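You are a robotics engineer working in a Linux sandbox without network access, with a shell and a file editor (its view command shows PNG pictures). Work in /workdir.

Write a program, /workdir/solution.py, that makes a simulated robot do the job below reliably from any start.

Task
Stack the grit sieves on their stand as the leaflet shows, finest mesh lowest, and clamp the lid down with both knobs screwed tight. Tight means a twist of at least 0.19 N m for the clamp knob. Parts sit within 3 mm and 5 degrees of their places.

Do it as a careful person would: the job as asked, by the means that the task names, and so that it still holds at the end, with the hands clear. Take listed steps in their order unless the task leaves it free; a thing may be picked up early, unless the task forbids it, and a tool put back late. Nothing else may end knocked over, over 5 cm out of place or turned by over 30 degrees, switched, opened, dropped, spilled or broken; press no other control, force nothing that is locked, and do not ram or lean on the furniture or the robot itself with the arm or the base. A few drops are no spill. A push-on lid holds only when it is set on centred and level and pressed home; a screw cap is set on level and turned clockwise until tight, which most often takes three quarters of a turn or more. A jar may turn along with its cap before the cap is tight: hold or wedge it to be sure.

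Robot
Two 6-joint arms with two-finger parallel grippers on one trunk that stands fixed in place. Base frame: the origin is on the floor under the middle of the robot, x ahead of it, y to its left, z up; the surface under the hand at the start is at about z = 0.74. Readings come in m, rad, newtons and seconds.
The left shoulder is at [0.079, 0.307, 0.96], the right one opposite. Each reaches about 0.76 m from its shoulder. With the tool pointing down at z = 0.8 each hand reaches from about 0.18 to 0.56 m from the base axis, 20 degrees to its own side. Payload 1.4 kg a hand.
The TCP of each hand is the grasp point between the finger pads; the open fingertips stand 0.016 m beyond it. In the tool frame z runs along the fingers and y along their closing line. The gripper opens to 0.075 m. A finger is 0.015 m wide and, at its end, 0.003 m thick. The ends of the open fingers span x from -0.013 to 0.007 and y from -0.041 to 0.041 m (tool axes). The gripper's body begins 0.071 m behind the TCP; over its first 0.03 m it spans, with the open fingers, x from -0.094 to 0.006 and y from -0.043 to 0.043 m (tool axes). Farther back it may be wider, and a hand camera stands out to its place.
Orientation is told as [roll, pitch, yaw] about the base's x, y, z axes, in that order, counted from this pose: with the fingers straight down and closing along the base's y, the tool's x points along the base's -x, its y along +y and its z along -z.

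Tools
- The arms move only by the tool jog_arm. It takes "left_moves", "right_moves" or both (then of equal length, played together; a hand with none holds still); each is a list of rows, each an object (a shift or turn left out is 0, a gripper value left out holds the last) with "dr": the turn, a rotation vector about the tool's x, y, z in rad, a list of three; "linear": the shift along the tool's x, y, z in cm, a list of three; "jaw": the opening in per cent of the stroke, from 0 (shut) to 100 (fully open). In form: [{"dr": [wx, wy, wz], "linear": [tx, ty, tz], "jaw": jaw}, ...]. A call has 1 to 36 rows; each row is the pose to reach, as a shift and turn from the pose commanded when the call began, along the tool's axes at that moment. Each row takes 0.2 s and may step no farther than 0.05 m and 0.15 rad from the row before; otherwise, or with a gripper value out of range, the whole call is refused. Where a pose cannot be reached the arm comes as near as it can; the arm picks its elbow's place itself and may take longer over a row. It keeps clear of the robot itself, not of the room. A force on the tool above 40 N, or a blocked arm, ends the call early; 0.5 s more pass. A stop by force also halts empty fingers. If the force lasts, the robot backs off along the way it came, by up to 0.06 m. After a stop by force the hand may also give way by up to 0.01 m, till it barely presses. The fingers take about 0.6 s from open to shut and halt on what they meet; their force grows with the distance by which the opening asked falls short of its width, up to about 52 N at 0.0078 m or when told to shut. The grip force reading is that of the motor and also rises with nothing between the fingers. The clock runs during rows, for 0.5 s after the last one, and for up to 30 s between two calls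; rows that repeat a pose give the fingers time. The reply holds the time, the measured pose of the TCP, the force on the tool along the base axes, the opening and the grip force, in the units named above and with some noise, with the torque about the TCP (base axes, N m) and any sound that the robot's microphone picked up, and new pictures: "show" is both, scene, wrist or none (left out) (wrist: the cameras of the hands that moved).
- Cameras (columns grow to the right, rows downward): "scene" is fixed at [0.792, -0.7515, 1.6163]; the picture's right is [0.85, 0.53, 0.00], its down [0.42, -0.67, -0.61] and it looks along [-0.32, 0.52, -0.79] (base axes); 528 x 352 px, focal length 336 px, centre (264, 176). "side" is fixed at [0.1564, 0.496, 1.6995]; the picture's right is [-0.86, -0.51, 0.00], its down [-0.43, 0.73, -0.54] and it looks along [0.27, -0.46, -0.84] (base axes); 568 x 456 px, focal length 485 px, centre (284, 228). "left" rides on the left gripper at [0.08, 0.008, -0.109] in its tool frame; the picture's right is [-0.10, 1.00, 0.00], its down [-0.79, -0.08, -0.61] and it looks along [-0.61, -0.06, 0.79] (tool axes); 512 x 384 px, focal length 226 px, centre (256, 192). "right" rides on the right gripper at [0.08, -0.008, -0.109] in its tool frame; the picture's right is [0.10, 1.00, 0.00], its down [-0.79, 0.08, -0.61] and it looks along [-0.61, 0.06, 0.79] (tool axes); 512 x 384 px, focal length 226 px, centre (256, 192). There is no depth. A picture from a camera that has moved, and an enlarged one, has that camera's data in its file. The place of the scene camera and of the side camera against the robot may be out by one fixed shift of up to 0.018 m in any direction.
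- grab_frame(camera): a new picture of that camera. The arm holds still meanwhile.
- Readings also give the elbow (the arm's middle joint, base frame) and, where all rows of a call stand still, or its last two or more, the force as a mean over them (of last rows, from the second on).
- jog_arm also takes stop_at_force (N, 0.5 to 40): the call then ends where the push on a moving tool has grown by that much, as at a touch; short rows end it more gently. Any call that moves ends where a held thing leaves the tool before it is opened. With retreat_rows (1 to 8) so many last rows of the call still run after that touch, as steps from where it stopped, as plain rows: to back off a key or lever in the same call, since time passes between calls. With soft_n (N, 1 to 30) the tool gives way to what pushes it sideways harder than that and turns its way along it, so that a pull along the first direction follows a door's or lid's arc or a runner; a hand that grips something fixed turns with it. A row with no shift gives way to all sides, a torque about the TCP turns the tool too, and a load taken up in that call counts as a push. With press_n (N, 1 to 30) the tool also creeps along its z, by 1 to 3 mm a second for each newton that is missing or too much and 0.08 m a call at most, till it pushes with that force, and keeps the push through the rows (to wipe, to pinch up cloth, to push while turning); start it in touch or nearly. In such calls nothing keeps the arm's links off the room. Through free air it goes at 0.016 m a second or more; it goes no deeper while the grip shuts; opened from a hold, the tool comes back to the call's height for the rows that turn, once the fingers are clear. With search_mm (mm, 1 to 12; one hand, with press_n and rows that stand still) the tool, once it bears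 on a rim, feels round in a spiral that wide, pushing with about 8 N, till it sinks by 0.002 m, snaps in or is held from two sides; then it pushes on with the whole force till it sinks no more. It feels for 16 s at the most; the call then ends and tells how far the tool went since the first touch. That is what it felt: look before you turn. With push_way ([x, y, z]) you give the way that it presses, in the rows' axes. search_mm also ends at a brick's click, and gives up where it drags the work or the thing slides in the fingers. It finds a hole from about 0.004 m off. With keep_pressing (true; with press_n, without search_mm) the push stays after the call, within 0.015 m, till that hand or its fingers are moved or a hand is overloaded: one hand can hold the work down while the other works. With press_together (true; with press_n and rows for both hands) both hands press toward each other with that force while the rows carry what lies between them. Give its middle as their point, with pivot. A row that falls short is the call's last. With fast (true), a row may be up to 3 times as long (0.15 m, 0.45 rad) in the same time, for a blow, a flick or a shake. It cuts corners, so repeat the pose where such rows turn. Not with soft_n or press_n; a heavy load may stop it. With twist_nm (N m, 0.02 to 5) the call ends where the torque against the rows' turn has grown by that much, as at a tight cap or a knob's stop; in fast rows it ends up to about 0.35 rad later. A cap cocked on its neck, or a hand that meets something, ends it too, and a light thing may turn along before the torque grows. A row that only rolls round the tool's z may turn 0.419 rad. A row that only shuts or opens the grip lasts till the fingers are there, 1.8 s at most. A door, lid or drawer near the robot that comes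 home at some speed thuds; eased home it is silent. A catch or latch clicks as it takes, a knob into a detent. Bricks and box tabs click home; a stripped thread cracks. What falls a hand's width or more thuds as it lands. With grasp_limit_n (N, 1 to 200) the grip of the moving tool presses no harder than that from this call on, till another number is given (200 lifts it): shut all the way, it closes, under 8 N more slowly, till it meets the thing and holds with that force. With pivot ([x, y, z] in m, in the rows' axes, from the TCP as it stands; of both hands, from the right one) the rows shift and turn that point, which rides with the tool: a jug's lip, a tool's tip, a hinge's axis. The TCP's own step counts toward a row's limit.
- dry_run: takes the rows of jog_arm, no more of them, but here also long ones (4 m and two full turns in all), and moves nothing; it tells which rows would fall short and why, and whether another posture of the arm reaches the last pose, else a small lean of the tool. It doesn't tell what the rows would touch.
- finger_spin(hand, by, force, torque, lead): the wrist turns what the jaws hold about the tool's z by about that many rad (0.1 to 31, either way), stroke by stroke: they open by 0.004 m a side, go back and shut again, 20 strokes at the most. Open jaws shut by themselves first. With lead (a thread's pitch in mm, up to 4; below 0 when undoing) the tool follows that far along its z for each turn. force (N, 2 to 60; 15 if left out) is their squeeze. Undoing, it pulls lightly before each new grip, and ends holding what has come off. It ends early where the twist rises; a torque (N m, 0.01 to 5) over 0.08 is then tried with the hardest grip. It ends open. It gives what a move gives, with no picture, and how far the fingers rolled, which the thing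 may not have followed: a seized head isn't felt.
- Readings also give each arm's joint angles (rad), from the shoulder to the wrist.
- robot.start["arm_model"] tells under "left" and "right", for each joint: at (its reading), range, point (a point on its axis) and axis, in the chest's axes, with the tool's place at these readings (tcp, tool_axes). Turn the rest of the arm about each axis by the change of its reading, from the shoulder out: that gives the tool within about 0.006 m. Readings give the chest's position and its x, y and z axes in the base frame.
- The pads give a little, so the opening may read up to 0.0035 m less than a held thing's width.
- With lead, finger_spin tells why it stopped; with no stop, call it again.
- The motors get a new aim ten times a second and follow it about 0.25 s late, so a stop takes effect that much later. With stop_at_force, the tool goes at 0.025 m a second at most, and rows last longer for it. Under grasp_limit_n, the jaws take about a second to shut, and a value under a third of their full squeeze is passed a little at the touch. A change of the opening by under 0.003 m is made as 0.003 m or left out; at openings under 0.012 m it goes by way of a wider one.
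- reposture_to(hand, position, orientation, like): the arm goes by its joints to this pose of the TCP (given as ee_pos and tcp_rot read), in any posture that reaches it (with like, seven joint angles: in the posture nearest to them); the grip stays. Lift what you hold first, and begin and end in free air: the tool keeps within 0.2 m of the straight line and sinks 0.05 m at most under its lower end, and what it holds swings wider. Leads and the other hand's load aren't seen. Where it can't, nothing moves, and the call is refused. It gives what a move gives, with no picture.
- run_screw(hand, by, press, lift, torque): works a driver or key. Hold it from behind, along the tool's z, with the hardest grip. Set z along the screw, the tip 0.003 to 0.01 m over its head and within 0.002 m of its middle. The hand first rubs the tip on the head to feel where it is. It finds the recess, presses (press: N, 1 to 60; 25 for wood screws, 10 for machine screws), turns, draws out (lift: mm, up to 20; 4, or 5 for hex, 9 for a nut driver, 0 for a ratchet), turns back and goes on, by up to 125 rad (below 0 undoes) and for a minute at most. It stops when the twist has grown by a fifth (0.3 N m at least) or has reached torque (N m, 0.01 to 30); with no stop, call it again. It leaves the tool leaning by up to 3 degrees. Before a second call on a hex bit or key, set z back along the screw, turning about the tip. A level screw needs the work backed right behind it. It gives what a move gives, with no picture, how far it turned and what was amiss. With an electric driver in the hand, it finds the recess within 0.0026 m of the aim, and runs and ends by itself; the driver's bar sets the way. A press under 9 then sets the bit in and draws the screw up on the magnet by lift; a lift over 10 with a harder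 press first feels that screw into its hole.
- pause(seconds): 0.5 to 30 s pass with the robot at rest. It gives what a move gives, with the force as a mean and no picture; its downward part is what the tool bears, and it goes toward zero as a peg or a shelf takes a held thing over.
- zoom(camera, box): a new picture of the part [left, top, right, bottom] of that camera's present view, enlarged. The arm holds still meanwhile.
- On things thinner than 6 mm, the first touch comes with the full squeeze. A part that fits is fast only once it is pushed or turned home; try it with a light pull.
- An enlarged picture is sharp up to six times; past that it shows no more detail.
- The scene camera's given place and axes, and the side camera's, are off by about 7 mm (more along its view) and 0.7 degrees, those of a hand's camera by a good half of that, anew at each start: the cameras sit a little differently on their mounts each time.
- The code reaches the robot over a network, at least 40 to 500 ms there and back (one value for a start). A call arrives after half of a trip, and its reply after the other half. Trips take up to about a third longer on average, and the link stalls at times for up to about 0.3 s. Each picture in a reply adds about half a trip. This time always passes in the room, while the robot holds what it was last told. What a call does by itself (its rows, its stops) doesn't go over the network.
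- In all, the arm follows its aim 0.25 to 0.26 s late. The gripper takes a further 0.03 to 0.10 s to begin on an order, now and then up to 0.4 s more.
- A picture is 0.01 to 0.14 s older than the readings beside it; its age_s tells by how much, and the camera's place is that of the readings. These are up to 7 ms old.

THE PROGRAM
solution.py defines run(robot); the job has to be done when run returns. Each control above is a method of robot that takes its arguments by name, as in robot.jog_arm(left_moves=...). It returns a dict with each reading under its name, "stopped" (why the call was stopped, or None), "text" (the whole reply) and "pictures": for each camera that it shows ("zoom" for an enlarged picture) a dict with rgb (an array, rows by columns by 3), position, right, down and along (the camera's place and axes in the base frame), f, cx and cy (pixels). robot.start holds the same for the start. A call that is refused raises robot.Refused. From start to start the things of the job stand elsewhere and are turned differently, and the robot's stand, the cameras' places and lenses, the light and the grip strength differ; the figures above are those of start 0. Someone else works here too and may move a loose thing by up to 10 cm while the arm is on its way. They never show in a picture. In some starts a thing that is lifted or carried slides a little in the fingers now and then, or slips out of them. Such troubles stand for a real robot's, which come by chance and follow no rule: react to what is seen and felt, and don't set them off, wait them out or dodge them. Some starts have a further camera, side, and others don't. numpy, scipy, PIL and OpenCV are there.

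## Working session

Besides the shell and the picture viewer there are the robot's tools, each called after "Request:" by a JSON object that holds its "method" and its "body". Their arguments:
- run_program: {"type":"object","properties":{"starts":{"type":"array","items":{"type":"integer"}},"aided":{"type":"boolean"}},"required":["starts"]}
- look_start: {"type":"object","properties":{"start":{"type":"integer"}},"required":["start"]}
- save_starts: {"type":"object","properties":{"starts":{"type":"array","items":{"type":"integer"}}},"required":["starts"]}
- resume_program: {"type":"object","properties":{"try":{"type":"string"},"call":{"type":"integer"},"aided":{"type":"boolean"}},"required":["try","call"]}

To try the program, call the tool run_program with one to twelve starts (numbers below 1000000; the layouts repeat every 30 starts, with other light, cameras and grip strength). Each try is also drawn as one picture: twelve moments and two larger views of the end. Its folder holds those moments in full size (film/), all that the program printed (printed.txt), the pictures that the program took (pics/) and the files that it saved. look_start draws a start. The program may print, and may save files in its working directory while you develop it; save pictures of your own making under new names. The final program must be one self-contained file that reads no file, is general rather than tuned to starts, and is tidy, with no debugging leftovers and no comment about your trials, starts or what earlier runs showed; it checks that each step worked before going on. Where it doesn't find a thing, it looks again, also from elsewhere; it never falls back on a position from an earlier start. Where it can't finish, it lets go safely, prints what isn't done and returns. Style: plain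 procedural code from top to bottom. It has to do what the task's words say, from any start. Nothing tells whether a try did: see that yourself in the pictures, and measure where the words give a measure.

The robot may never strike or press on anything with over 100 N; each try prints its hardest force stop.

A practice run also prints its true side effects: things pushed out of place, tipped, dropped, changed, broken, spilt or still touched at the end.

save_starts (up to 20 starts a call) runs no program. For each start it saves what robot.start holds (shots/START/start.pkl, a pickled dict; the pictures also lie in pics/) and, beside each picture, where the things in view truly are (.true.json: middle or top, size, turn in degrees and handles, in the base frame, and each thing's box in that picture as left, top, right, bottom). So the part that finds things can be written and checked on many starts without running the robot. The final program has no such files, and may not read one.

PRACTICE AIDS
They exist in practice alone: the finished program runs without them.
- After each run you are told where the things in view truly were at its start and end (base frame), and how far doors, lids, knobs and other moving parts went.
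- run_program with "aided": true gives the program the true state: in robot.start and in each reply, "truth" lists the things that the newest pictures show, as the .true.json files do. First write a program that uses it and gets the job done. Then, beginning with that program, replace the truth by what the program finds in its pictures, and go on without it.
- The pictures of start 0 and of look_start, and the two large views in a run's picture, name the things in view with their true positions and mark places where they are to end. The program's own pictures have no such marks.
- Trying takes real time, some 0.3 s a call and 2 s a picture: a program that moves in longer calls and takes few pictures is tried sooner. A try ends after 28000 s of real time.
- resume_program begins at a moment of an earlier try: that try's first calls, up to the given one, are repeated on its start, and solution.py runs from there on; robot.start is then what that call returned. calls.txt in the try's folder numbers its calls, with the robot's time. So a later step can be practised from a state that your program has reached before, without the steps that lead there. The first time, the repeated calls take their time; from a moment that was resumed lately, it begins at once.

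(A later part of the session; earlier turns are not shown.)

```bash
cd /workdir/dev && cat src/10_kin.py src/20_shapes.py src/30_vision.py
```

```text
from itertools import product
from types import SimpleNamespace as Record

import cv2
import numpy as np
from scipy import ndimage
from scipy.linalg import block_diag
from scipy.spatial.transform import Rotation

TABLE = 0.74
UP = np.array([0.0, 0.0, 1.0])


# ---------------------------------------------------------------- poses

def rot(axis, angle):
    """Rotation matrices about a coordinate axis, for one angle or an array of them."""
    R = np.zeros(np.shape(angle) + (3, 3))
    i, j = (axis + 1) % 3, (axis + 2) % 3
    R[..., axis, axis] = 1
    R[..., i, i] = R[..., j, j] = np.cos(angle)
    R[..., j, i] = np.sin(angle)
    R[..., i, j] = -R[..., j, i]
    return R


def expm(v):
    return Rotation.from_rotvec(v).as_matrix()


def logm(R):
    return Rotation.from_matrix(R).as_rotvec()


def pose(R, p):
    T = np.zeros(np.broadcast_shapes(np.shape(R)[:-2], np.shape(p)[:-1]) + (4, 4))
    T[..., :3, :3], T[..., :3, 3], T[..., 3, 3] = R, p, 1
    return T


def inv(T):
    return np.linalg.inv(T)


def carry(T, points):
    return points @ T[:3, :3].T + T[:3, 3]


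def shifted(T, shift):
    return pose(T[..., :3, :3], T[..., :3, 3] + shift)


def nudged(T, step, pivot):
    """T turned by step[3:] about the pivot and shifted by step[:3]."""
    turn = expm(step[3:])
    return pose(turn @ T[:3, :3], pivot + turn @ (T[:3, 3] - pivot) + step[:3])


def upright(x, y, z=TABLE, yaw=0.0):
    return pose(rot(2, yaw), [x, y, z])


def yaw_of(T):
    return np.arctan2(T[1, 0], T[0, 0])


def tilt_of(T):
    return np.arccos(np.clip(T[2, 2], -1, 1))


# ---------------------------------------------------------------- the arms

DOWN = np.diag([-1.0, 1.0, -1.0])
Q_LOW = np.array([-2.0, -1.535, 0.035, -1.535, 0.035, -2.059])
Q_HIGH = np.array([2.0, 2.059, 3.054, 1.535, 3.106, 2.059])
UPPER, FORE, FORE_BEND, WRIST = 0.264, np.hypot(0.06, 0.245), np.arctan2(0.06, 0.245), 0.074
TCP_OFFSET = np.array([0.044, 0.0, 0.1663])
SAG = np.array([0.0058, 0.0045, 0.007])
PLAY, STROKE = 0.0026, 0.075
# An arm's errors: six joint offsets, shift and turn of its mount, shift and turn of its camera.
USUAL_ERROR = -0.014 * np.eye(18)[10]
ERROR_SD = np.array([0.01] * 3 + [0.03] * 3 + [0.004] * 3 + [0.005, 0.006, 0.002] + [0.0005] * 3 + [0.006] * 3)


def tool_rotation(yaw, pitch):
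    """Fingers closing level, leaning by `pitch` from straight down toward the heading `yaw`."""
    return rot(2, yaw) @ rot(1, -np.asarray(pitch)) @ DOWN


def links(side, q):
    """Frames of the upper arm, forearm, wrist and tool on the arm's mount, for one set of joint angles or many."""
    R1 = rot(2, side * q[..., 0])
    R2 = R1 @ rot(1, q[..., 1])
    R3 = R2 @ rot(1, q[..., 2])
    R4 = R3 @ rot(1, q[..., 3])
    R6 = R4 @ rot(0, side * (q[..., 4] - np.pi / 2)) @ rot(2, side * q[..., 5])
    shoulder = 0.02 * R1[..., 0]
    elbow = shoulder + UPPER * R2[..., 2]
    wrist = elbow + R3 @ [-0.06, 0, 0.245]
    return pose(R2, shoulder), pose(R3, elbow), pose(R4, wrist), pose(R6, wrist + WRIST * R4[..., 2] + R6 @ TCP_OFFSET)


def joints(side, T):
    """Elbow-up joint angles for tool poses on the arm's mount."""
    R = T[..., :3, :3]
    hub = T[..., :3, 3] - R @ TCP_OFFSET
    heading = np.arctan2(hub[..., 1], hub[..., 0])
    M = rot(2, -heading) @ R
    swing = -np.arcsin(np.clip(M[..., 1, 2], -1, 1))
    pitch = np.arctan2(M[..., 0, 2], M[..., 2, 2]) % (2 * np.pi)
    roll = np.arctan2(M[..., 1, 0], M[..., 1, 1])
    r = np.hypot(hub[..., 0], hub[..., 1]) - 0.02 - WRIST * np.sin(pitch)
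    z = hub[..., 2] - WRIST * np.cos(pitch)
    bend = np.arccos(np.clip((r * r + z * z - UPPER ** 2 - FORE ** 2) / (2 * UPPER * FORE), -1, 1))
    lift = np.arctan2(r, z) - np.arctan2(FORE * np.sin(bend), UPPER + FORE * np.cos(bend))
    bend = bend + FORE_BEND
    return np.stack([side * heading, lift, bend, pitch - lift - bend, side * swing + np.pi / 2, side * roll], -1)


def joint_room(q):
    """How far joint angles are from the nearest limit or a stretched elbow; below 0 is out of reach."""
    return np.minimum(np.minimum(q - Q_LOW, Q_HIGH - q).min(-1), (q[..., 2] - FORE_BEND - 0.2) / 2)


def mount(side, error=np.zeros(18)):
    return pose(expm(error[9:12]), error[6:9] + [0.06, -0.3 * side, 0.96])


def give(q, error, play):
    """How far the links stand from what their motors read."""
    offset = np.zeros(q.shape) + error[:6]
    offset[..., 0] += play
    offset[..., 1:4] += SAG * np.sin(np.cumsum(q[..., 1:4], -1))
    return offset


def true_links(arm, q):
    return [mount(arm.side, arm.error) @ T for T in links(arm.side, q + give(q, arm.error, arm.play))]


def tool_pose(arm):
    return true_links(arm, arm.q)[3]


def held_pose(arm):
    return tool_pose(arm) @ inv(arm.hold)


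def camera_poses(arm, q, play, error):
    tool = mount(arm.side, error) @ links(arm.side, q + give(q, error, play))[3]
    return tool @ pose(expm(error[15:]), error[12:15]) @ arm.eye


def motor_angles(arm, T):
    """The joint readings that bring the true tool to the poses T."""
    q = joints(arm.side, inv(mount(arm.side, arm.error)) @ T)
    return q - give(q, arm.error, arm.play)


def read_pose(reply, hand):
    return pose(Rotation.from_euler('xyz', reply[hand + '_tcp_rot']).as_matrix() @ DOWN, reply[hand + '_ee_pos'])


def picture_pose(picture):
    return pose(Rotation.from_matrix(np.array([picture['right'], picture['down'], picture['along']]).T).as_matrix(),
                picture['position'])


def new_arm(start, hand, side):
    """`lens` is the hand camera as it is given, `eye` its measured pose on the tool, `hold` the tool's pose on a held part."""
    tool, picture = read_pose(start, hand), start['pictures'][hand]
    lens = Record(T=inv(tool) @ picture_pose(picture), f=picture['f'], centre=np.array([picture['cx'], picture['cy']]),
                  size=2 * np.array([picture['cx'], picture['cy']]))
    return Record(hand=hand, side=side, q=joints(side, inv(mount(side)) @ tool), error=USUAL_ERROR, play=0.0,
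                  lens=lens, eye=lens.T, width=STROKE, parked=False, part=None, hold=None)


def reading_pose(arm, q):
    return mount(arm.side) @ links(arm.side, q)[3]


def note_angles(arm, q):
    arm.play, arm.q = np.clip(arm.play - (q[0] - arm.q[0]), -PLAY, PLAY), q


# ---------------------------------------------------------------- the shapes of things

def turned(*profile, at=0.0):
    """A solid of revolution from its closed (radius, height) profile in mm, outer side going up."""
    return Record(at=np.array([at, 0.0, 0.0]), profile=np.array(profile, float) / 1000)


def polyline(*points):
    return list(zip(np.array(points[:-1]) / 1000, np.array(points[1:]) / 1000))


def circle(radius, z, count=40):
    a = (np.arange(count) + 0.5) * 2 * np.pi / count
    return np.c_[radius * np.cos(a), radius * np.sin(a), np.full(count, z)]


def new_shape(height, radius, solids=(), lines=(), box=None, skin=None, middle=None):
    """`lines` are straight edges, `box` hides what is behind it, and at `skin` the colour is read."""
    return Record(height=height, radius=radius, solids=solids, lines=lines, box=box, skin=skin, round=not lines,
                  middle=UP * (0.8 * height if middle is None else middle))


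def slab(x, y, top):
    edges = [line for z in (0, top) for line in polyline((x, y, z), (-x, y, z), (-x, -y, z), (x, -y, z), (x, y, z))]
    return {'lines': edges, 'box': np.array([[-x, -y, 0], [x, y, top]]) / 1000}


POST, SHOULDER, STUD_TOP, BASE, SPIGOT = 0.078, 0.221, 0.246, 0.016, 0.008
FOOT = (37.5, 0), (38.4, 1.2), (38.4, 8), (42, 8)
SHAPES = {
    'pan': new_shape(0.034, 0.042, [turned((0, 0), (41, 0), (42, 1), (42, 34), (40.2, 34), (39.2, 33), (39.2, 4), (0, 4))],
                     skin=circle(0.0391, 0.022)),
    'frame': new_shape(0.036, 0.042, [turned(*FOOT, (42, 36), (40.2, 36), (39.2, 35), (39.2, 8), (33, 8), (33, 7.5),
                                             (35.5, 7.5), (35.5, 0))], skin=circle(0.0391, 0.024)),
    'collar': new_shape(0.044, 0.042, [turned(*FOOT, (42, 44), (40.2, 44), (39.2, 43), (39.2, 8.2), (35.3, 8.2), (35.3, 0))],
                        skin=circle(0.0391, 0.03)),
    'insert': new_shape(0.024, 0.0385, [turned((38.5, 0), (38.5, 12.5), (35, 12.5), (35, 0)),
                                        turned((0, 2), (7, 2), (7, 23), (6, 24), (0, 24))],
                        skin=np.vstack([circle(0.0368, 0.0125), circle(0.003, 0.024, 10)]), middle=0.014),
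    'lid': new_shape(0.03, 0.042, [turned((0, 0), *FOOT, (42, 10.5), (41, 11.5), (13, 11.5), (13, 29), (12, 30), (0, 30))],
                     skin=circle(0.028, 0.0115), middle=0.015),
    'knob': new_shape(0.015, 0.013, [turned((8, 0), (8, 5), (12.8, 5), (12.8, 15), (4.2, 15), (4.2, 0))],
                      skin=circle(0.0085, 0.015)),
    'bar': new_shape(0.012, 0.095, [turned((4.75, 12), (0, 12), at=x) for x in (-POST, POST)], **slab(95, 12, 12),
                     skin=circle(0.006, 0.012) * [10, 1, 1]),
    'stand': new_shape(STUD_TOP, 0.1, [turned((48, 16), (48, 23), (44.6, 23), (42.6, 21), (42.6, 16))]
                       + [turned((0, 16), (7.5, 16), (7.5, 221), (4, 221), (4, 244), (2.8, 246), (0, 246), at=x)
                          for x in (-POST, POST)], **slab(100, 60, 16), skin=circle(0.054, BASE), middle=0.05),
    'point': new_shape(0.0, 0.0),
    'leaflet': new_shape(0.265, 0.21, middle=0.03,
                         lines=polyline((0, 210, 265), (-96, 210, 0), (-96, -210, 0), (0, -210, 265)))}
OPEN_FINGERS = new_shape(0.016, 0.04, middle=0.0, lines=[
    line for s in (-1, 1) for line in polyline(
        (-28.3, 37.5 * s, -10), (-7.7, 37.5 * s, 16), (4.2, 37.5 * s, 16), (4.8, 40.1 * s, 16), (5.2, 44.7 * s, -11.9),
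        (5.1, 55 * s, -36.4))])


# ---------------------------------------------------------------- fitting a shape to a picture

def blocked(shape, points, eye):
    """Which of the points the shape hides from the eye (all in the shape's frame)."""
    ray = eye - points
    ray /= np.linalg.norm(ray, axis=1)[:, None]
    hit = np.zeros(len(points), bool)
    with np.errstate(all='ignore'):
        for solid in shape.solids:
            p = points - solid.at
            a, b, c = (ray[:, :2] ** 2).sum(1), (p[:, :2] * ray[:, :2]).sum(1), (p[:, :2] ** 2).sum(1)
            for (r0, z0), (r1, z1) in zip(solid.profile, np.roll(solid.profile, -1, 0)):
                if z0 == z1:
                    t = (z0 - p[:, 2]) / ray[:, 2]
                    r = np.sqrt(a * t * t + 2 * b * t + c)
                    hit |= (t > 4e-4) & (r > min(r0, r1)) & (r < max(r0, r1))
                elif r0 or r1:
                    k = (r1 - r0) / (z1 - z0)
                    m, n = r0 + k * (p[:, 2] - z0), k * ray[:, 2]
                    qa, qb, qc = a - n * n, b - m * n, c - m * m
                    root = np.sqrt(qb * qb - qa * qc)
                    for t in ((-qb - root) / qa, (-qb + root) / qa):
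                        z = p[:, 2] + t * ray[:, 2]
                        hit |= (t > 4e-4) & (z > min(z0, z1)) & (z < max(z0, z1))
        if shape.box is not None:
            t = (shape.box[:, None] - points) / ray
            hit |= t.max(0).min(1) > np.maximum(t.min(0).max(1), 0) + 4e-4
    return hit


def outline(shape, eye, spacing):
    """Points and directions of the edges of a shape that are seen from the eye; short edges get extra points."""
    points, ways, lines = [], [], list(shape.lines)
    for solid in shape.solids:
        e = eye - solid.at
        for (r, z), (r1, z1) in zip(solid.profile, np.roll(solid.profile, -1, 0)):
            if r > 0:
                ring = circle(r, z, max(24, int(2 * np.pi * r / spacing)))
                points.append(solid.at + ring)
                ways.append(np.cross(UP, ring) / r)
            if r == r1 and z1 > z and 0 < r < np.hypot(*e[:2]):
                for a in np.arctan2(e[1], e[0]) + np.array([-1, 1]) * np.arccos(r / np.hypot(*e[:2])):
                    foot = solid.at + [r * np.cos(a), r * np.sin(a), z]
                    lines.append((foot, foot + UP * (z1 - z)))
    for a, b in lines:
        length = np.linalg.norm(b - a)
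        count = max(2, int(min(length, np.sqrt(0.03 * length)) / spacing))
        points.append(a + np.outer((np.arange(count) + 0.5) / count, b - a))
        ways.append(np.tile((b - a) / length, (count, 1)))
    points, ways = np.vstack(points), np.vstack(ways)
    seen = ~blocked(shape, points, eye)
    return points[seen], ways[seen]


def pixels(view, points):
    """Picture coordinates of points given in the camera's frame."""
    return points[..., :2] / np.maximum(points[..., 2:], 1e-3) * view.f + view.centre


def sample(image, uv):
    uv = uv.astype(np.float32)
    return cv2.remap(image, uv[..., 0], uv[..., 1], cv2.INTER_LINEAR, borderMode=cv2.BORDER_CONSTANT)


def gradients(rgb):
    """Colour gradients against the local brightness."""
    smooth = cv2.GaussianBlur(rgb, (0, 0), 0.7)
    level = cv2.GaussianBlur(smooth, (0, 0), 8) + 25
    return [cv2.Scharr(smooth, cv2.CV_32F, i, 1 - i) / 32 / level for i in (1, 0)]


def edge_field(gx, gy, grain):
    """Thin edges as vectors of twice their angle, so that dark-to-light equals light-to-dark."""
    xx, yy, xy = (gx * gx).sum(2), (gy * gy).sum(2), (gx * gy).sum(2)
    size, angle = xx + yy, 0.5 * np.arctan2(2 * xy, xx - yy)
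    grid = np.dstack(np.meshgrid(np.arange(gx.shape[1]), np.arange(gx.shape[0])))
    step = np.dstack([np.cos(angle), np.sin(angle)])
    crest = (size >= sample(size, grid + step)) & (size >= sample(size, grid - step))
    return (np.dstack([xx - yy, 2 * xy]) * (crest / (size + (5 * grain) ** 2))[..., None]).astype(np.float32)


def make_view(picture):
    rgb = np.asarray(picture['rgb'], np.float32)
    gx, gy = gradients(rgb)
    grain = float(np.clip(np.sqrt(np.percentile((gx * gx + gy * gy).sum(2), 35)), 0.003, 0.02))
    return Record(rgb=rgb, f=picture['f'], centre=np.array([picture['cx'], picture['cy']]) - 0.5, gx=gx, gy=gy, grain=grain,
                  field=edge_field(gx, gy, grain), free=np.pad(np.ones(np.array(rgb.shape[:2]) - 4, np.float32), 2))


def hide_gripper(view, tool, opening):
    """Mark the gripper's own pixels as not free; `tool` is its pose in the camera's frame."""
    tip = [(x, y, 16) for x in (-8, 5) for y in (0, 2.6)]
    waist = [(x, y, -12) for x in (-30, 5.2) for y in (0, 7.2)]
    root = [(x, y, -58) for x in (-70, 5.2) for y in (0, 27)]
    rail = [(x, y, z) for x in (-94, 8) for y in (-46, 46) for z in (-55, -100)]
    pieces = [(np.array(piece) / 1000 + [0, opening / 2, 0]) * [1, s, 1] for piece in (tip + waist, waist + root) for s in (-1, 1)]
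    pad = 0.0015 * np.vstack([np.eye(3), -np.eye(3)])
    for piece in pieces + [np.array(rail) / 1000]:
        uv = pixels(view, carry(tool, (piece[:, None] + pad).reshape(-1, 3)))
        cv2.fillConvexPoly(view.free, cv2.convexHull(np.round(uv).astype(np.int32)), 0)


def in_sight(view, points, covers):
    """Which points of the camera's frame are in the picture and not behind the gripper or a (shape, pose) of `covers`."""
    keep = (points[:, 2] > 0.03) & (sample(view.free, pixels(view, points)[None])[0] > 0.99)
    for shape, T in covers:
        keep &= ~blocked(shape, carry(inv(T), points), inv(T)[:3, 3])
    return keep


def seen_edges(view, shape, T, covers):
    """Visible edge points of a shape at T in the camera's frame, their picture normals, and their share of all."""
    eye = inv(T)[:3, 3]
    points, ways = outline(shape, eye, 4 * np.linalg.norm(eye - shape.middle) / view.f)
    points, ways = carry(T, points), ways @ T[:3, :3].T
    keep = in_sight(view, points, covers)
    along = pixels(view, points + 1e-4 * ways) - pixels(view, points)
    normals = along[:, ::-1] * [1, -1] / np.maximum(np.linalg.norm(along, axis=1), 1e-9)[:, None]
    return points[keep], normals[keep], keep.mean()


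def slopes(view, points, normals, pivot):
    """How many pixels each edge moves across itself for a shift and for a turn about the pivot."""
    slope = np.c_[normals, -(normals * points[:, :2]).sum(1) / points[:, 2]] * view.f / points[:, 2:]
    return np.c_[slope, np.cross(points - pivot, slope)]


def sweep(view, points, normals, steps, pivot, blur):
    """How well the edge points match the picture after each step of shift and turn."""
    pick = np.linspace(0, len(points) - 1, min(len(points), 200)).astype(int)
    nx, ny = normals[pick].T
    points = (points[pick] - pivot) @ expm(-steps[:, 3:]) + (pivot + steps[:, None, :3])
    found = sample(cv2.GaussianBlur(view.field * view.free[..., None], (0, 0), blur) * (2.5 * blur), pixels(view, points))
    return np.clip(found[..., 0] * (nx * nx - ny * ny) + found[..., 1] * 2 * nx * ny, -0.3, 0.9).mean(1)


def crests(view, uv, normals, reach):
    """Offsets and strengths of the picture's edges across each model edge."""
    steps = np.arange(-reach, reach + 0.1, 0.5)
    line = uv[:, None] + normals[:, None] * steps[None, :, None]
    along = normals[:, None, ::-1] * [1, -1]
    gx, gy = (sum(sample(g, line + k * along) for k in (-1.5, 0, 1.5)) / 3 for g in (view.gx, view.gy))
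    nx, ny = normals[:, 0, None, None], normals[:, 1, None, None]
    across, aslant = np.linalg.norm(gx * nx + gy * ny, axis=2), np.linalg.norm(gx * ny - gy * nx, axis=2)
    a, b, c = across[:, :-2], across[:, 1:-1], across[:, 2:]
    around = (np.roll(across, 5, 1) + np.roll(across, -5, 1))[:, 1:-1] / 2
    power = np.maximum(b - 1.5 * aslant[:, 1:-1] - 0.4 * np.minimum(around, b), 0)
    strength = ((b > a) & (b >= c)) * power ** 2 / (power ** 2 + (2.5 * view.grain) ** 2)
    offset = steps[1:-1] + 0.25 * np.clip((a - c) / np.minimum(a - 2 * b + c, -1e-9), -2, 2)
    best = np.argsort(-strength, axis=1)[:, :6]
    return np.take_along_axis(offset, best, 1), np.take_along_axis(strength, best, 1)


def refine(view, shape, T, guess, prior, covers):
    """Pull the shape's edges onto the picture's, from T; `prior` weighs the distance from `guess`."""
    for reach, widths, tries in ((9, (1.2, 0.9, 0.7), 60), (4, (0.8, 0.6, 0.5, 0.5), 1)):
        points, normals, share = seen_edges(view, shape, T, covers)
        if len(points) < 15:
            return None
        offset, strength = crests(view, pixels(view, points), normals, reach)
        pivot = carry(T, shape.middle)
        J = slopes(view, points, normals, pivot)
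        bias = np.r_[pivot - carry(guess, shape.middle), logm(T[:3, :3] @ guess[:3, :3].T)]
        spread = np.linalg.cholesky(inv(J.T @ J / len(J) / 1.3 ** 2 + prior))
        steps = np.random.default_rng(1).normal(size=(tries, 6)) @ spread.T
        steps[0] = 0
        for i, width in enumerate(np.repeat(widths, 3)):
            miss = offset[None] - (steps @ J.T)[..., None]
            vote = strength * np.exp(-0.5 * (miss / width) ** 2)
            score = vote.max(2).mean(1)
            merit = score - 0.004 * (((bias + steps) @ prior) * (bias + steps)).sum(1)
            if i in (3, 6):
                keep = np.argsort(-merit)[:8]
                steps, miss, vote = steps[keep], miss[keep], vote[keep]
            vote *= min(1.0, 60 / len(J)) / width ** 2 / (vote.sum(2, keepdims=True) + 0.15)
            info = (J.T[None] * vote.sum(2)[:, None]) @ J
            pull = (vote * miss).sum(2) @ J - (bias + steps) @ prior
            steps = steps + np.linalg.solve(info + prior, pull[..., None])[..., 0]
        best = np.argmax(merit)
        T = nudged(T, steps[best], pivot)
    return Record(T=T, score=score[best], merit=merit[best], info=info[best], share=share, f=view.f)


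def locate(view, shape, guess, across, along, turn, covers=(), slides=np.zeros((0, 6))):
    """The best fit of a shape near its guessed pose in the camera's frame, or None.

    The guess is good to `across` and `along` the line of sight and to the angle `turn`. Three `slides`, each a shift
    and a turn about the shape's middle, tell in what further ways it may be off.
    """
    points, normals, _ = seen_edges(view, shape, guess, covers)
    if len(points) < 15:
        return None
    middle = carry(guess, shape.middle)
    ray = middle / np.linalg.norm(middle)
    right = np.cross([0, 1, 0], ray) / np.hypot(ray[0], ray[2])
    ways = np.vstack([slides, block_diag([across * right, across * np.cross(ray, right), along * ray], turn * np.eye(3))])
    reach = np.percentile(abs(slopes(view, points, normals, middle) @ ways[:3].T), 90, axis=0) + 0.1
    spacing = max(2, np.cbrt(np.prod(5 * reach + 2) / 12000))
    grid = np.stack(np.meshgrid(*[np.arange(-int(2.5 / s), int(2.5 / s) + 1) * s for s in np.maximum(spacing / reach, 0.1)],
                                indexing='ij'), -1)
    steps = grid.reshape(-1, 3) @ ways[:3]
    match = sweep(view, points, normals, steps, middle, 0.7 * spacing).reshape(grid.shape[:3])
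    tops = np.flatnonzero((match == ndimage.maximum_filter(match, 3)) & (match >= 0.6 * match.max()))
    fits = [refine(view, shape, nudged(guess, steps[i], middle), guess, inv(ways.T @ ways), covers)
            for i in tops[np.argsort(-match.ravel()[tops])[:3]]]
    return max(filter(None, fits), key=lambda fit: fit.merit, default=None)
```

```bash
cd /workdir/dev && cat src/40_find.py src/50_plan.py
```

```text
# ---------------------------------------------------------------- finding things on the table

# Colour against the table's: log of red over green, of blue over green, and of the brightness.
COLOURS = {'pan': (0.36, -1.8, -1.06), 'frame': (-0.08, 0.16, -0.16), 'collar': (-0.08, 0.15, -1.2), 'lid': (0.13, -0.74, -0.6),
           'red insert': (0.68, 0.08, -0.38), 'yellow insert': (0.02, -0.6, 0.03), 'green insert': (-0.55, -0.25, -0.27),
           'blue insert': (-0.46, 0.6, -0.23), 'knob': (-0.1, 0.18, -0.7), 'bar': (-0.35, 0.02, -0.33), 'stand': (-0.35, 0.03, -0.48)}
CELL = 0.002
FLOOR_PLAN = np.dstack(np.meshgrid(np.arange(0.12, 0.9, CELL), np.arange(-0.98, 0.76, CELL), indexing='ij'))


def shape_of(name):
    return SHAPES[name.split()[-1]]


def tint(rgb):
    level = np.log(np.asarray(rgb) + 8)
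    return np.stack([level[..., 0] - level[..., 1], level[..., 2] - level[..., 1], level.mean(-1)], -1)


def colour_gap(colour, name):
    """Distance from the named thing's colour; up to about 1 is a match."""
    usual = np.array(COLOURS[name])
    return np.linalg.norm((colour - usual) / ([0.09, 0.09, 0.45] + [0.45, 0.45, 0.15] * abs(usual)), axis=-1)


def colour_miss(view, name, T):
    """The colour gap of a thing that stands on the table at T in the camera's frame."""
    shape, colours = shape_of(name), []
    for points in (shape.skin, circle(shape.radius + 0.025, 0)):
        points = carry(T, points)
        points = points[in_sight(view, points, [(shape, T)])]
        if len(points) < 5:
            return np.inf
        colours.append(tint(np.median(sample(view.rgb, pixels(view, points)[None])[0], 0)))
    return colour_gap(colours[0] - colours[1], name)


def looks_like(view, name, fit):
    """Whether a fit on the table is the named thing; gloss changes colours, so a close fit makes up for some colour."""
    return fit.score > (0.5 if name == 'knob' else 0.3) and colour_miss(view, name, fit.T) < 1 + 3 * max(fit.score - 0.4, 0)


def from_above(view, camera, height):
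    """The picture laid on a level plane over the table, and where it has data."""
    points = carry(inv(camera), np.dstack([FLOOR_PLAN, np.full(FLOOR_PLAN.shape[:2], TABLE + height)]))
    uv = pixels(view, points)
    return sample(view.rgb, uv), (sample(view.free, uv) > 0.99) & (points[..., 2] > 0.03) & (points[..., 2] < view.f / 450)


def circle_spots(view, camera, height, radius, band):
    """Places where the picture has a level circle of about this radius."""
    rgb, valid = from_above(view, camera, height)
    field = edge_field(*gradients(rgb), view.grain) * ndimage.binary_erosion(valid, iterations=3)[..., None]
    reach = int((radius + 2 * band) / CELL)
    v, u = np.mgrid[-reach:reach + 1, -reach:reach + 1]
    ring = np.exp(-((np.hypot(u, v) * CELL - radius) / band) ** 4) * CELL / (2 * np.pi * radius)
    match = sum(cv2.filter2D(field[..., i], -1, ring * wave(2 * np.arctan2(v, u))) for i, wave in enumerate((np.cos, np.sin)))
    match = cv2.GaussianBlur(match, (0, 0), 1)
    tops = np.argwhere((match == ndimage.maximum_filter(match, reach)) & (match > 0.3))
    return [FLOOR_PLAN[i, j] for i, j in sorted(tops, key=lambda top: -match[tuple(top)])[:12]]


def find_round(view, wanted):
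    """The names and fits of the wanted round things that the picture shows on the table."""
    camera, found = camera_of(view), []
    for names, height, radius, band in (([name for name in wanted if name != 'knob'], 0.024, 0.039, 0.006),
                                        ([name for name in wanted if name == 'knob'], 0.015, 0.0128, 0.003)):
        for x, y in circle_spots(view, camera, height, radius, band) if names else ():
            ray = np.array([x, y, TABLE + height]) - camera[:3, 3]
            guesses = []
            for name in names:
                rim = 0.012 if name == 'lid' or 'insert' in name else shape_of(name).height
                at = camera[:3, 3] + ray * (TABLE + rim - camera[2, 3]) / ray[2]
                guess = inv(camera) @ upright(*at[:2])
                guesses.append((colour_miss(view, name, guess), name, guess))
            matches = []
            for miss, name, guess in sorted(guesses, key=lambda entry: entry[0])[:3]:
                fit = miss < (1.5 if matches else 3) and locate(view, shape_of(name), guess, 0.004, 0.02, 0.05)
                if fit and fit.share > 0.55 and looks_like(view, name, fit):
                    matches.append((name, fit))
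            found += sorted(matches, key=lambda match: 0.15 * colour_miss(view, match[0], match[1].T) - match[1].score)[:1]
    return found


def find_flat(views, name):
    """The likeliest pose of the bar, the stand or the leaflet, from the colours of the table in all the pictures."""
    votes = seen = 0.0
    for view in views:
        rgb, valid = from_above(view, camera_of(view), 0.0 if name == 'leaflet' else 0.013)
        colour = tint(rgb)
        wood = valid & (abs(colour[..., 0] - 0.15) < 0.12) & (abs(colour[..., 1] + 0.22) < 0.13)
        if wood.sum() > 500:
            colour -= np.median(colour[wood], 0)
            like = (colour[..., 1] > 0.07) & (colour[..., 2] > 0.15) if name == 'leaflet' else colour_gap(colour, name) < 1
            votes, seen = votes + (like & valid), seen + valid
    share = cv2.resize(np.float32(votes / (seen + 0.3)) + np.zeros(FLOOR_PLAN.shape[:2], np.float32), None, fx=0.5, fy=0.5,
                       interpolation=cv2.INTER_AREA)
    half, yaws = {'bar': ((0.012, 0.095), range(0, 180, 3)), 'stand': ((0.06, 0.1), range(0, 180, 3)),
                  'leaflet': ((0.02, 0.21), range(-30, 31, 2))}[name]
    reach = int((half[1] + 0.04) / (2 * CELL))
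    x, y = np.mgrid[-reach:reach + 1, -reach:reach + 1] * 2 * CELL
    best = []
    for yaw in np.radians(yaws):
        out = np.maximum(abs(x * np.cos(yaw) + y * np.sin(yaw)) - half[0], abs(y * np.cos(yaw) - x * np.sin(yaw)) - half[1])
        inside, border = out < 0, (out >= 0) & (out < 0.016)
        match = cv2.filter2D(share, -1, inside / inside.sum() - border / border.sum(), borderType=cv2.BORDER_CONSTANT)
        i, j = np.unravel_index(match.argmax(), match.shape)
        best.append((match[i, j], *(FLOOR_PLAN[2 * i, 2 * j] + CELL / 2), yaw))
    match, x, y, yaw = max(best)
    if match < 0.2:
        return None
    return upright(x, y, TABLE, yaw) @ (upright(0.076, 0, 0) if name == 'leaflet' else upright(0, 0, 0, np.pi / 2))


# ---------------------------------------------------------------- the map, and the arms' errors

def new_spot(name, T):
    return Record(name=name, T=T, z=T[2, 3], lost=False, seated=name in ('stand', 'leaflet'))


def on_table(T):
    return T[2, 3] < TABLE + 0.008 and tilt_of(T) < 0.07


def facing(thing, T, heading):
    """The pose T with its x axis toward the heading: a round thing may be turned freely, the bar end for end."""
    if shape_of(thing.name).round:
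        y = np.cross(T[:3, 2], heading)
        y /= np.linalg.norm(y)
        return pose(np.array([np.cross(y, T[:3, 2]), y, T[:3, 2]]).T, T[:3, 3])
    return T if T[:3, 0] @ heading > 0 else T @ upright(0, 0, 0, np.pi)


def move_spot(job, thing, T):
    """Note that a thing now stands at T; its earlier sightings still serve the calibration."""
    former = Record(**vars(thing))
    for sighting in job.sightings:
        if sighting.spot is thing:
            sighting.spot = former
    thing.T, thing.z, thing.lost = T, T[2, 3], False


def add_sighting(job, shot, name, fit, spot=None):
    shape = shape_of(name)
    ray = carry(fit.T, shape.middle)
    doubt = inv(fit.info / 1.5 ** 2 + np.diag([0.02 ** -2] * 3 + [0.3 ** -2] * 3)) + np.diag([0.0005 ** 2] * 3 + [0.012 ** 2] * 3)
    doubt[:3, :3] += np.outer(ray, ray) * (0.5 * np.linalg.norm(ray) / fit.f / shape.radius) ** 2
    doubt *= 100 if name == 'leaflet' else 1
    job.sightings.append(Record(arm=shot.arm, q=shot.q, play=shot.play, name=name, T=fit.T, score=fit.score * fit.share,
                                spot=spot, weight=np.linalg.cholesky(inv(doubt)).T))


def camera_of(shot):
    return camera_poses(shot.arm, shot.q, shot.play, shot.arm.error)


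def calibrate(job, scales=(4, 3)):
    """Fit the arms' errors and the spots of the things to all sightings; `scales` tell what counts as an outlier."""
    used = [s for s in job.sightings if s.spot]
    if not used:
        return
    spots = list({id(s.spot): s.spot for s in used}.values())
    owner = np.array([[spot is s.spot for spot in spots].index(True) for s in used])
    hand = np.array([s.arm is job.arms[1] for s in used], int)
    q, play, seen, weight = (np.array([getattr(s, key) for s in used]) for key in ('q', 'play', 'T', 'weight'))
    middle = np.array([np.r_[shape_of(s.name).middle, 1] for s in used])[..., None]
    axes = np.array([UP if shape_of(s.name).round else (0.5, 0.5, 0.5) for s in used])

    def misses(errors, places):
        cameras = np.empty_like(seen)
        for i, arm in enumerate(job.arms):
            cameras[hand == i] = camera_poses(arm, q[hand == i], play[hand == i], errors[i])
        T = inv(cameras) @ pose(rot(2, places[owner, 3]), places[owner, :3])
        turn = np.cross(seen[:, :3, :3], T[:, :3, :3], axis=1) @ axes[..., None]
        return (weight @ np.concatenate([((T - seen) @ middle)[:, :3], turn], 1))[..., 0]

    errors = np.array([arm.error for arm in job.arms])
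    places = np.array([(*spot.T[:3, 3], yaw_of(spot.T)) for spot in spots])
    centre = np.r_[USUAL_ERROR, USUAL_ERROR, np.ravel([(*place[:2], spot.z, place[3]) for spot, place in zip(spots, places)])]
    prior = np.r_[ERROR_SD, ERROR_SD, np.ravel([(1, 1, 0.0002 if spot.z == TABLE else 0.001, 1) for spot in spots])] ** -2.0
    rows = np.arange(len(used))
    for scale in scales:
        miss = misses(errors, places)
        J = np.zeros((len(used), 6, len(prior)))
        for k in range(18):
            J[rows, :, 18 * hand + k] = (misses(errors + 1e-6 * np.eye(18)[k], places) - miss) / 1e-6
        for k in range(4):
            J[rows, :, 36 + 4 * owner + k] = (misses(errors, places + 1e-6 * np.eye(4)[k]) - miss) / 1e-6
        trust = 1 / np.sqrt(1 + (miss ** 2).sum(1) / scale ** 2)
        J, miss = (J * trust[:, None, None]).reshape(-1, len(prior)), (miss * trust[:, None]).ravel()
        state = np.r_[errors.ravel(), places.ravel()]
        state -= np.linalg.solve(J.T @ J + np.diag(prior), J.T @ miss + prior * (state - centre))
        errors, places = state[:36].reshape(2, 18), state[36:].reshape(-1, 4)
    for arm, error in zip(job.arms, errors):
        arm.error = error
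    for spot, place in zip(spots, places):
        spot.T = upright(*place)


def gather(job, names, radius):
    """Group the sightings of round things into spots, as many of a name as `names` holds, the best seen first."""
    spots = []
    for name in sorted(set(names)):
        left = [s for s in job.sightings if s.name == name]
        places = np.reshape([(camera_of(s) @ s.T)[:2, 3] for s in left], (-1, 2))
        support = np.array([s.score for s in left])
        close = np.linalg.norm(places[:, None] - places, axis=2) < radius
        for s in left:
            s.spot = None
        for _ in range(names.count(name)):
            if support.any():
                best = np.argmax(close @ support * (support > 0))
                members = np.flatnonzero(close[best] & (support > 0))
                spots.append(new_spot(name, upright(*np.median(places[members], 0))))
                for i in members:
                    left[i].spot = spots[-1]
                support[np.linalg.norm(places - places[best], axis=1) < max(radius, 1.8 * shape_of(name).radius)] = 0
    return spots


# ---------------------------------------------------------------- keeping clear of things

FINGER_BALLS = np.array([(x, 0.8 * r, z, r) for z, r, xs in (
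    (0.012, 0.004, (-0.007, 0.001)), (0.002, 0.005, (-0.014, -0.007, 0.0)), (-0.011, 0.006, (-0.023, -0.012, -0.001)),
    (-0.027, 0.009, (-0.034, -0.019, -0.004)), (-0.046, 0.013, (-0.048, -0.028, -0.008))) for x in xs])
HAND_BALLS = np.array([(x, y, -0.07, 0.018) for x in (-0.08, -0.056, -0.032, -0.008) for y in (-0.03, 0, 0.03)]
                      + [(-0.044, 0, z, 0.034) for z in (-0.1, -0.125, -0.15, -0.172)] + [(-0.078, 0, -0.095, 0.022)]
                      + [(x, 0, -0.113, 0.011) for x in (0, 0.02, 0.04, 0.06)] + [(0.082, 0, -0.111, 0.022)])
LINK_BALLS = (np.array([(0, 0, z, 0.05) for z in (0.18, 0.26)]),
              np.array([(-0.06, 0, z, 0.042) for z in (0.03, 0.08, 0.125, 0.165, 0.205, 0.245)]),
              np.array([(-0.06, 0, 0.074, 0.038), (-0.05, 0, 0.035, 0.038)]))
POLAR_SCALE = np.array([0.4, 1, 1, 0.15, 0.15, 0.15])


def block(x, y, top, radius, half=(0, 0), yaw=0.0, bottom=0.0):
    """An upright obstacle with a rounded-rectangle footprint."""
    return x, y, yaw, half[0], half[1], radius, (top + bottom) / 2, (top - bottom) / 2


def blocks_of(name, T):
    (x, y, z), yaw, shape = T[:3, 3], yaw_of(T), shape_of(name)
    if name == 'stand':
        return [block(x, y, z + BASE, 0, (0.1, 0.06), yaw), block(x, y, z + 0.023, 0.048)] + [
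            block(*carry(T, np.array([s, 0, top])), radius) for s in (-POST, POST)
            for top, radius in ((SHOULDER, 0.0075), (STUD_TOP, 0.004))]
    if name == 'leaflet':
        return [block(x, y, z + shape.height * k / 6, 0.008, (0.016 * (7 - k), 0.21), yaw) for k in range(1, 7)]
    if name == 'bar':
        return [block(x, y, z + shape.height, 0, (0.095, 0.012), yaw, z)]
    return [block(x, y, z + shape.height, shape.radius, bottom=z)]


def fixed_blocks(job, arm):
    """The robot's plate, the arm's own foot, the other arm where it rests, and what lies beside the work area."""
    return [block(0.03, 0, 0.9, 0.008, (0.12, 0.44), bottom=0.83), block(0.06, -0.3 * arm.side, 0.99, 0.05),
            block(0.11, 0.35 * arm.side, 1.3, 0.08, (0.07, 0), arm.side * np.pi / 4, 0.9)] + job.sides


def hull_points(name):
    shape = shape_of(name)
    if name == 'bar':
        return np.array([(x, y, z) for x in np.linspace(-0.095, 0.095, 11) for y in (-0.012, 0.012) for z in (0, 0.012)])
    return np.vstack([circle(shape.radius, 0, 16), circle(shape.radius / 2, 0, 6), circle(shape.radius, shape.height, 16)])


def body(arm, q, opening, load=np.zeros((0, 3))):
    """Centres and radii of balls that cover the fingers, the load, the hand and the arm, in that order."""
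    finger = FINGER_BALLS + [0, opening / 2, 0, 0]
    tool = np.vstack([finger, finger * [1, -1, 1, 1], np.c_[load, np.full(len(load), 0.001)], HAND_BALLS])
    frames = true_links(arm, q)
    sets = list(zip(frames[3:] + frames[:3], (tool,) + LINK_BALLS))
    centres = [balls[:, :3] @ np.swapaxes(T[..., :3, :3], -1, -2) + T[..., None, :3, 3] for T, balls in sets]
    return np.concatenate(centres, -2), np.concatenate([balls[:, 3] for _, balls in sets])


def gap(centres, radii, blocks):
    """The least distance between a set of balls and the blocks."""
    x, y, z = np.ascontiguousarray(np.moveaxis(centres, -1, 0), np.float32)
    least = np.ones_like(x)
    for bx, by, yaw, hx, hy, radius, bz, hz in np.array(blocks, np.float32):
        u, v = x - bx, y - by
        if hx or hy:
            c, s = np.cos(yaw), np.sin(yaw)
            u, v = np.maximum(abs(c * u + s * v) - hx, 0), np.maximum(abs(c * v - s * u) - hy, 0)
        side, up = np.maximum(np.sqrt(u * u + v * v) - radius, 0), np.maximum(abs(z - bz) - hz, 0)
        least = np.minimum(least, side * side + up * up)
    return (np.sqrt(least) - radii).min(-1)


def polar(arm, T):
    """A tool pose as bearing, radius and height from the arm's foot, heading against the bearing, roll and pitch."""
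    x, y, z = T[:3, 3] - mount(arm.side)[:3, 3]
    bearing = np.arctan2(y, x)
    heading, roll, pitch = Rotation.from_matrix(rot(2, -bearing) @ T[:3, :3] @ DOWN).as_euler('ZXY')
    return np.array([bearing, np.hypot(x, y), z, heading, roll, -pitch])


def from_polar(arm, u):
    bearing, radius, z, heading, roll, pitch = np.moveaxis(u, -1, 0)
    return pose(rot(2, bearing + heading) @ rot(0, roll) @ rot(1, -pitch) @ DOWN,
                mount(arm.side)[:3, 3] + np.stack([radius * np.cos(bearing), radius * np.sin(bearing), z], -1))


def between(a, b):
    count = int(np.linalg.norm((b - a) * POLAR_SCALE) / 0.006) + 2
    return a + np.outer(np.arange(1, count + 1) / count, b - a)


def route(start, goal, room, wanted, keep_level):
    """Polar waypoints from start to goal with `room` of `wanted` or more, less near a tight end; None if none is found."""
    ends = np.minimum(room(np.array([start, goal])), wanted) - 0.002

    def free_share(a, b):
        u = between(a, b)
        need = [end + 0.15 * np.maximum(np.linalg.norm((u - tip) * POLAR_SCALE, axis=1) - 0.02, 0)
                for end, tip in zip(ends, (start, goal))]
        bad = np.flatnonzero(room(u) < np.minimum(np.minimum(*need), wanted))
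        return bad[0] / len(u) if len(bad) else 1.0

    def grow(tree, target):
        near = int(np.argmin(np.linalg.norm((np.array([u for u, _ in tree]) - target) * POLAR_SCALE, axis=1)))
        share = free_share(tree[near][0], target)
        if share > 0:
            tree.append((tree[near][0] + share * (target - tree[near][0]), near))
        return share

    def branch(tree):
        at, path = len(tree) - 1, []
        while at is not None:
            u, at = tree[at]
            path.append(u)
        return path

    if free_share(start, goal) == 1:
        return [start, goal]
    rng = np.random.default_rng(0)
    trees = [(start, None)], [(goal, None)]
    for turn in range(1500):
        mine, other = trees[turn % 2], trees[1 - turn % 2]
        centre = mine[rng.integers(len(mine))][0] if rng.random() < 0.6 else start + rng.random() * (goal - start)
        spread = rng.choice([0.02, 0.05, 0.1]) / POLAR_SCALE * [1, 1, 1, 1, 0, 0 if keep_level and turn < 700 else 0.5]
        if grow(mine, centre + rng.normal(size=6) * spread) > 0 and grow(other, mine[-1][0]) == 1:
            path = branch(trees[0])[::-1] + branch(trees[1])[1:]
            for _ in range(80):
                i, j = np.sort(rng.integers(len(path) - 1, size=2))
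                a, b = (path[k] + rng.random() * (path[k + 1] - path[k]) for k in (i, j))
                if i < j and free_share(a, b) == 1:
                    path = path[:i + 1] + [a, b] + path[j + 1:]
            return path
    return None


def free_way(job, arm, goal):
    """Tool poses, one for each row, that lead to the goal well above the loose parts and around all else; or None."""
    blocks = fixed_blocks(job, arm) + [block(0.5, 0, TABLE + 0.045, 2)] + [
        b for thing in job.things if thing is not arm.part and not thing.lost and (thing.seated or not on_table(thing.T))
        for b in blocks_of(thing.name, thing.T)]
    load = carry(inv(arm.hold), hull_points(arm.part.name)) if arm.part else np.zeros((0, 3))

    def room(u):
        q = motor_angles(arm, from_polar(arm, u))
        return np.minimum(gap(*body(arm, q, arm.width, load), blocks), 0.25 * joint_room(q))

    for wanted in (0.025, 0.012):
        path = route(polar(arm, tool_pose(arm)), polar(arm, goal), room, wanted, arm.part is not None)
        if path:
            u = np.vstack([path[0]] + [between(a, b) for a, b in zip(path, path[1:])])
            steps = np.diff(u, axis=0)
            rows = np.maximum(np.linalg.norm(steps * POLAR_SCALE, axis=1) / np.clip(room(u[1:]), 0.008, 0.03),
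                              abs(np.diff(motor_angles(arm, from_polar(arm, u)), axis=0)).max(1) / 0.15)
            rows = np.r_[0, np.cumsum(np.maximum(rows, np.hypot(abs(steps[:, 0] + steps[:, 3]), abs(steps[:, 4:]).sum(1)) / 0.12))]
            at = np.linspace(0, rows[-1], int(rows[-1]) + 2)[1:]
            return from_polar(arm, np.stack([np.interp(at, rows, column) for column in u.T], -1))
    return None


# ---------------------------------------------------------------- choosing a grip

def new_grip(tip, opening, width, sink, slack, offsets=((0, 0, 0),)):
    """How a part is held and seated.

    `tip` is the fingertips' height over its foot, `width` the opening when shut on it, `sink` how deep it goes into its
    seat, `slack` how well it has to be lined up for that, and `offsets` are the places to hold it.
    """
    return Record(tip=tip, opening=opening, width=width, sink=sink, slack=slack, offsets=np.array(offsets))


PAD = np.array([-0.003, 0, 0.009])
HEADINGS, SKEWS = np.radians(np.arange(0, 360, 7.5)), range(-30, 31, 6)
WALL = (0, -0.0406, 0), (0, 0.0406, 0)
GRIPS = {'pan': new_grip(0.021, 0.022, 0.003, 0.007, 0.0008, WALL),
         'frame': new_grip(0.023, 0.022, 0.003, SPIGOT, 0.0007, WALL),
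         'collar': new_grip(0.031, 0.022, 0.003, SPIGOT, 0.0007, WALL),
         'insert': new_grip(0.012, 0.03, 0.014, 0.028, 0.0005),
         'lid': new_grip(0.016, 0.04, 0.026, SPIGOT, 0.0007),
         'knob': new_grip(0.004, 0.04, 0.0256, 0.0055, 0.0004),
         'point': new_grip(0.003, 0.0, 0.0, 0.0, 0.0),
         'bar': new_grip(0.003, 0.048, 0.024, 0.025, 0.0004, [(x / 1000, 0, 0) for x in (-85, -60, -40, -20, 0, 20, 40, 60, 85)])}


def grip_of(name):
    return GRIPS[name.split()[-1]]


def holds_for(name):
    """The tool's pose in the part's frame for each way to grip it."""
    pitch = np.radians(np.arange(0, 86, 5))[:, None]
    R = tool_rotation(0, pitch)
    pad = grip_of(name).offsets + UP * (grip_of(name).tip + 0.007 * np.cos(pitch) + 0.008 * np.sin(pitch))[..., None]
    return pose(R, pad - R @ PAD).reshape(-1, 4, 4)


def rise_at(name, T):
    """How far above T the hand comes and goes."""
    return max(grip_of(name).sink + 0.015, 0.026, TABLE + 0.07 - T[2, 3])


def rate(job, arm, thing, T, holds, skews=(0,)):
    """How easily the arm holds the thing at T, for each hold and each heading, and the tool's poses.

    With `skews` the fingers may come down askew on the bar, which turns into line as they shut.
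    """
    name = thing.name
    turns = HEADINGS if shape_of(name).round else np.array([0, np.pi])
    straight = (T @ upright(0, 0, 0, turns))[:, None] @ holds[:, None, None]
    R = rot(2, np.radians(skews)) @ straight[..., :3, :3]
    tools = pose(R, straight[..., :3, 3] + (straight[..., :3, :3] - R) @ PAD)
    q = motor_angles(arm, np.array([tools, shifted(tools, UP * rise_at(name, T))]))
    room = joint_room(q).min(0)
    ease, near = np.full(room.shape, -np.inf), room > 0.03
    if near.any():
        others, hosts = fixed_blocks(job, arm), [block(0.5, 0, TABLE, 2)] + blocks_of(name, T)
        for other in job.things:
            if other is not thing and not other.lost:
                under = not on_table(T) and not on_table(other.T) and other.T[2, 3] < T[2, 3]
                (hosts if under else others).extend(blocks_of(other.name, other.T))
        centres, radii = body(arm, q[:, near], grip_of(name).opening)
        hand = 2 * len(FINGER_BALLS)
        clear = np.minimum(gap(centres, radii, others).min(0), gap(centres[0, :, hand:], radii[hand:], hosts))
        if len(skews) > 1:
            turned_to = (tools @ inv(holds)[:, None, None])[near]
            swept = hull_points(name) @ np.swapaxes(turned_to[:, :3, :3], 1, 2) + turned_to[:, None, :3, 3]
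            clear[(gap(swept, 0.002, others) < 0) & (np.broadcast_to(skews, near.shape)[near] != 0)] = 0
        ease[near] = np.where(clear > 0.003, np.minimum(np.minimum(room[near] / 0.25, clear / 0.02), 1), -np.inf)
    dislike = 0.2 * np.arccos(-holds[:, 2, 2]) + 3 * abs(holds[:, 0, 3] + 0.015) * (name == 'bar')
    ease -= dislike[:, None, None] + 0.008 * np.abs(skews) + 0.05 * abs(q[0, ..., 5])
    return ease.reshape(len(holds), -1), tools.reshape(len(holds), -1, 4, 4)


def rests(job, thing):
    """Free places where the thing can be put down for a new grip."""
    yaws = [0] if shape_of(thing.name).round else np.radians(np.arange(0, 180, 15))
    blocks = [b for other in job.things if other is not thing for b in blocks_of(other.name, other.T)]
    places = [upright(x, y, TABLE, yaw) for x in np.arange(0.28, 0.57, 0.04) for y in np.arange(-0.4, 0.41, 0.05)
              if cv2.pointPolygonTest(job.area, (float(x), float(y)), True) > -0.005 for yaw in yaws]
    places = [T for T in places if gap(carry(T, hull_points(thing.name)), 0, blocks) > 0.014]
    for lid in job.things:
        if lid.name == 'lid' and thing.name == 'bar':
            places += [upright(*lid.T[:2, 3], lid.T[2, 3] + SHAPES['lid'].height, yaw_of(job.stand.T) + yaw) for yaw in yaws[2:-1]]
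    return places


def next_move(job, thing, goal, failed):
    """The arm, its hold, the tool's pose at the pick and the place to go to, which is the goal or a rest on the way; or None.

    Holds like those of the `failed` moves are the less liked.
    """
    holds = holds_for(thing.name)

    def best_headings(T, skews=(0,)):
        ease, tools = (np.concatenate(part) for part in zip(*[rate(job, arm, thing, T, holds, skews) for arm in job.arms]))
        return ease.max(1), tools[np.arange(len(ease)), ease.argmax(1)]

    here, tools = best_headings(thing.T, SKEWS if thing.name == 'bar' and on_table(thing.T) else (0,))
    for move in failed:
        unlike = np.linalg.norm((holds - move.hold)[:, :3] * [4, 0, 0, 30], axis=(1, 2))
        here -= 0.2 * np.concatenate([np.exp(-unlike ** 2) * (arm is move.arm) for arm in job.arms])
    places = [goal]
    if np.minimum(here, best_headings(goal)[0]).max() < 0.25:
        places += rests(job, thing)
    ease = np.array([best_headings(T)[0] for T in places])
    onward, totals = np.where(np.arange(len(places)) == 0, 1.0, -np.inf), []
    for stops in range(3):
        eases = np.broadcast_arrays(here, ease, onward[:, None])
        totals.append(np.min(eases, 0) + 0.1 * np.sum(eases, 0) - 0.4 * stops)
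        onward = np.minimum(ease, np.minimum(ease, onward[:, None]).max(0)).max(1)
    if np.max(totals) == -np.inf:
        return None
    _, place, way = np.unravel_index(np.argmax(totals), np.shape(totals))
    trace('plan', thing.name, job.arms[way // len(holds)].hand, 'stops', _, 'ease', here[way], ease[place, way], 'pitch', np.degrees(np.arccos(-holds[way % len(holds), 2, 2])), 'off', holds[way % len(holds), :2, 3], 'to', places[place][:3, 3])  #dev
    return Record(arm=job.arms[way // len(holds)], hold=holds[way % len(holds)], tool=tools[way], place=places[place])


def best_drag(job, bar):
    """The arm and the tool's first and last pose to draw one end of the bar round to where it can be gripped."""
    rest = Record(**{**vars(job), 'things': [thing for thing in job.things if thing is not bar]})
    blocks = [b for thing in rest.things for b in blocks_of(thing.name, thing.T)]
    point, holds, drags = Record(name='point'), holds_for('point'), [Record(merit=-np.inf)]
    for end, turn in product((-1, 1), np.radians([-40, -30, -20, -12, 12, 20, 30, 40])):
        after = nudged(bar.T, np.r_[0, 0, 0, turn * UP], carry(bar.T, np.array([-0.09 * end, 0, 0])))
        if gap(carry(after, hull_points('bar')), 0.008, blocks) > 0:
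            gain = max(rate(job, arm, bar, after, holds_for('bar'), SKEWS)[0].max() for arm in job.arms)
            first, last = (upright(*carry(T, end * np.array([0.082, -np.sign(turn) * aside, 0]))[:2])
                           for T, aside in ((bar.T, 0.035), (after, 0.022)))
            for arm in job.arms:
                (ease, tools), (last_ease, last_tools) = rate(job, arm, point, first, holds), rate(rest, arm, point, last, holds)
                both = np.minimum(ease.max(1), last_ease.max(1))
                k = both.argmax()
                drags.append(Record(arm=arm, first=tools[k, ease[k].argmax()], last=last_tools[k, last_ease[k].argmax()],
                                    merit=min(both[k], 0.3) + max(gain, -1)))
                trace('drag', end, np.degrees(turn), arm.hand, both[k], gain, 5 * k, 7.5 * ease[k].argmax(), 7.5 * last_ease[k].argmax())  #dev
    return max(drags, key=lambda drag: drag.merit)
```

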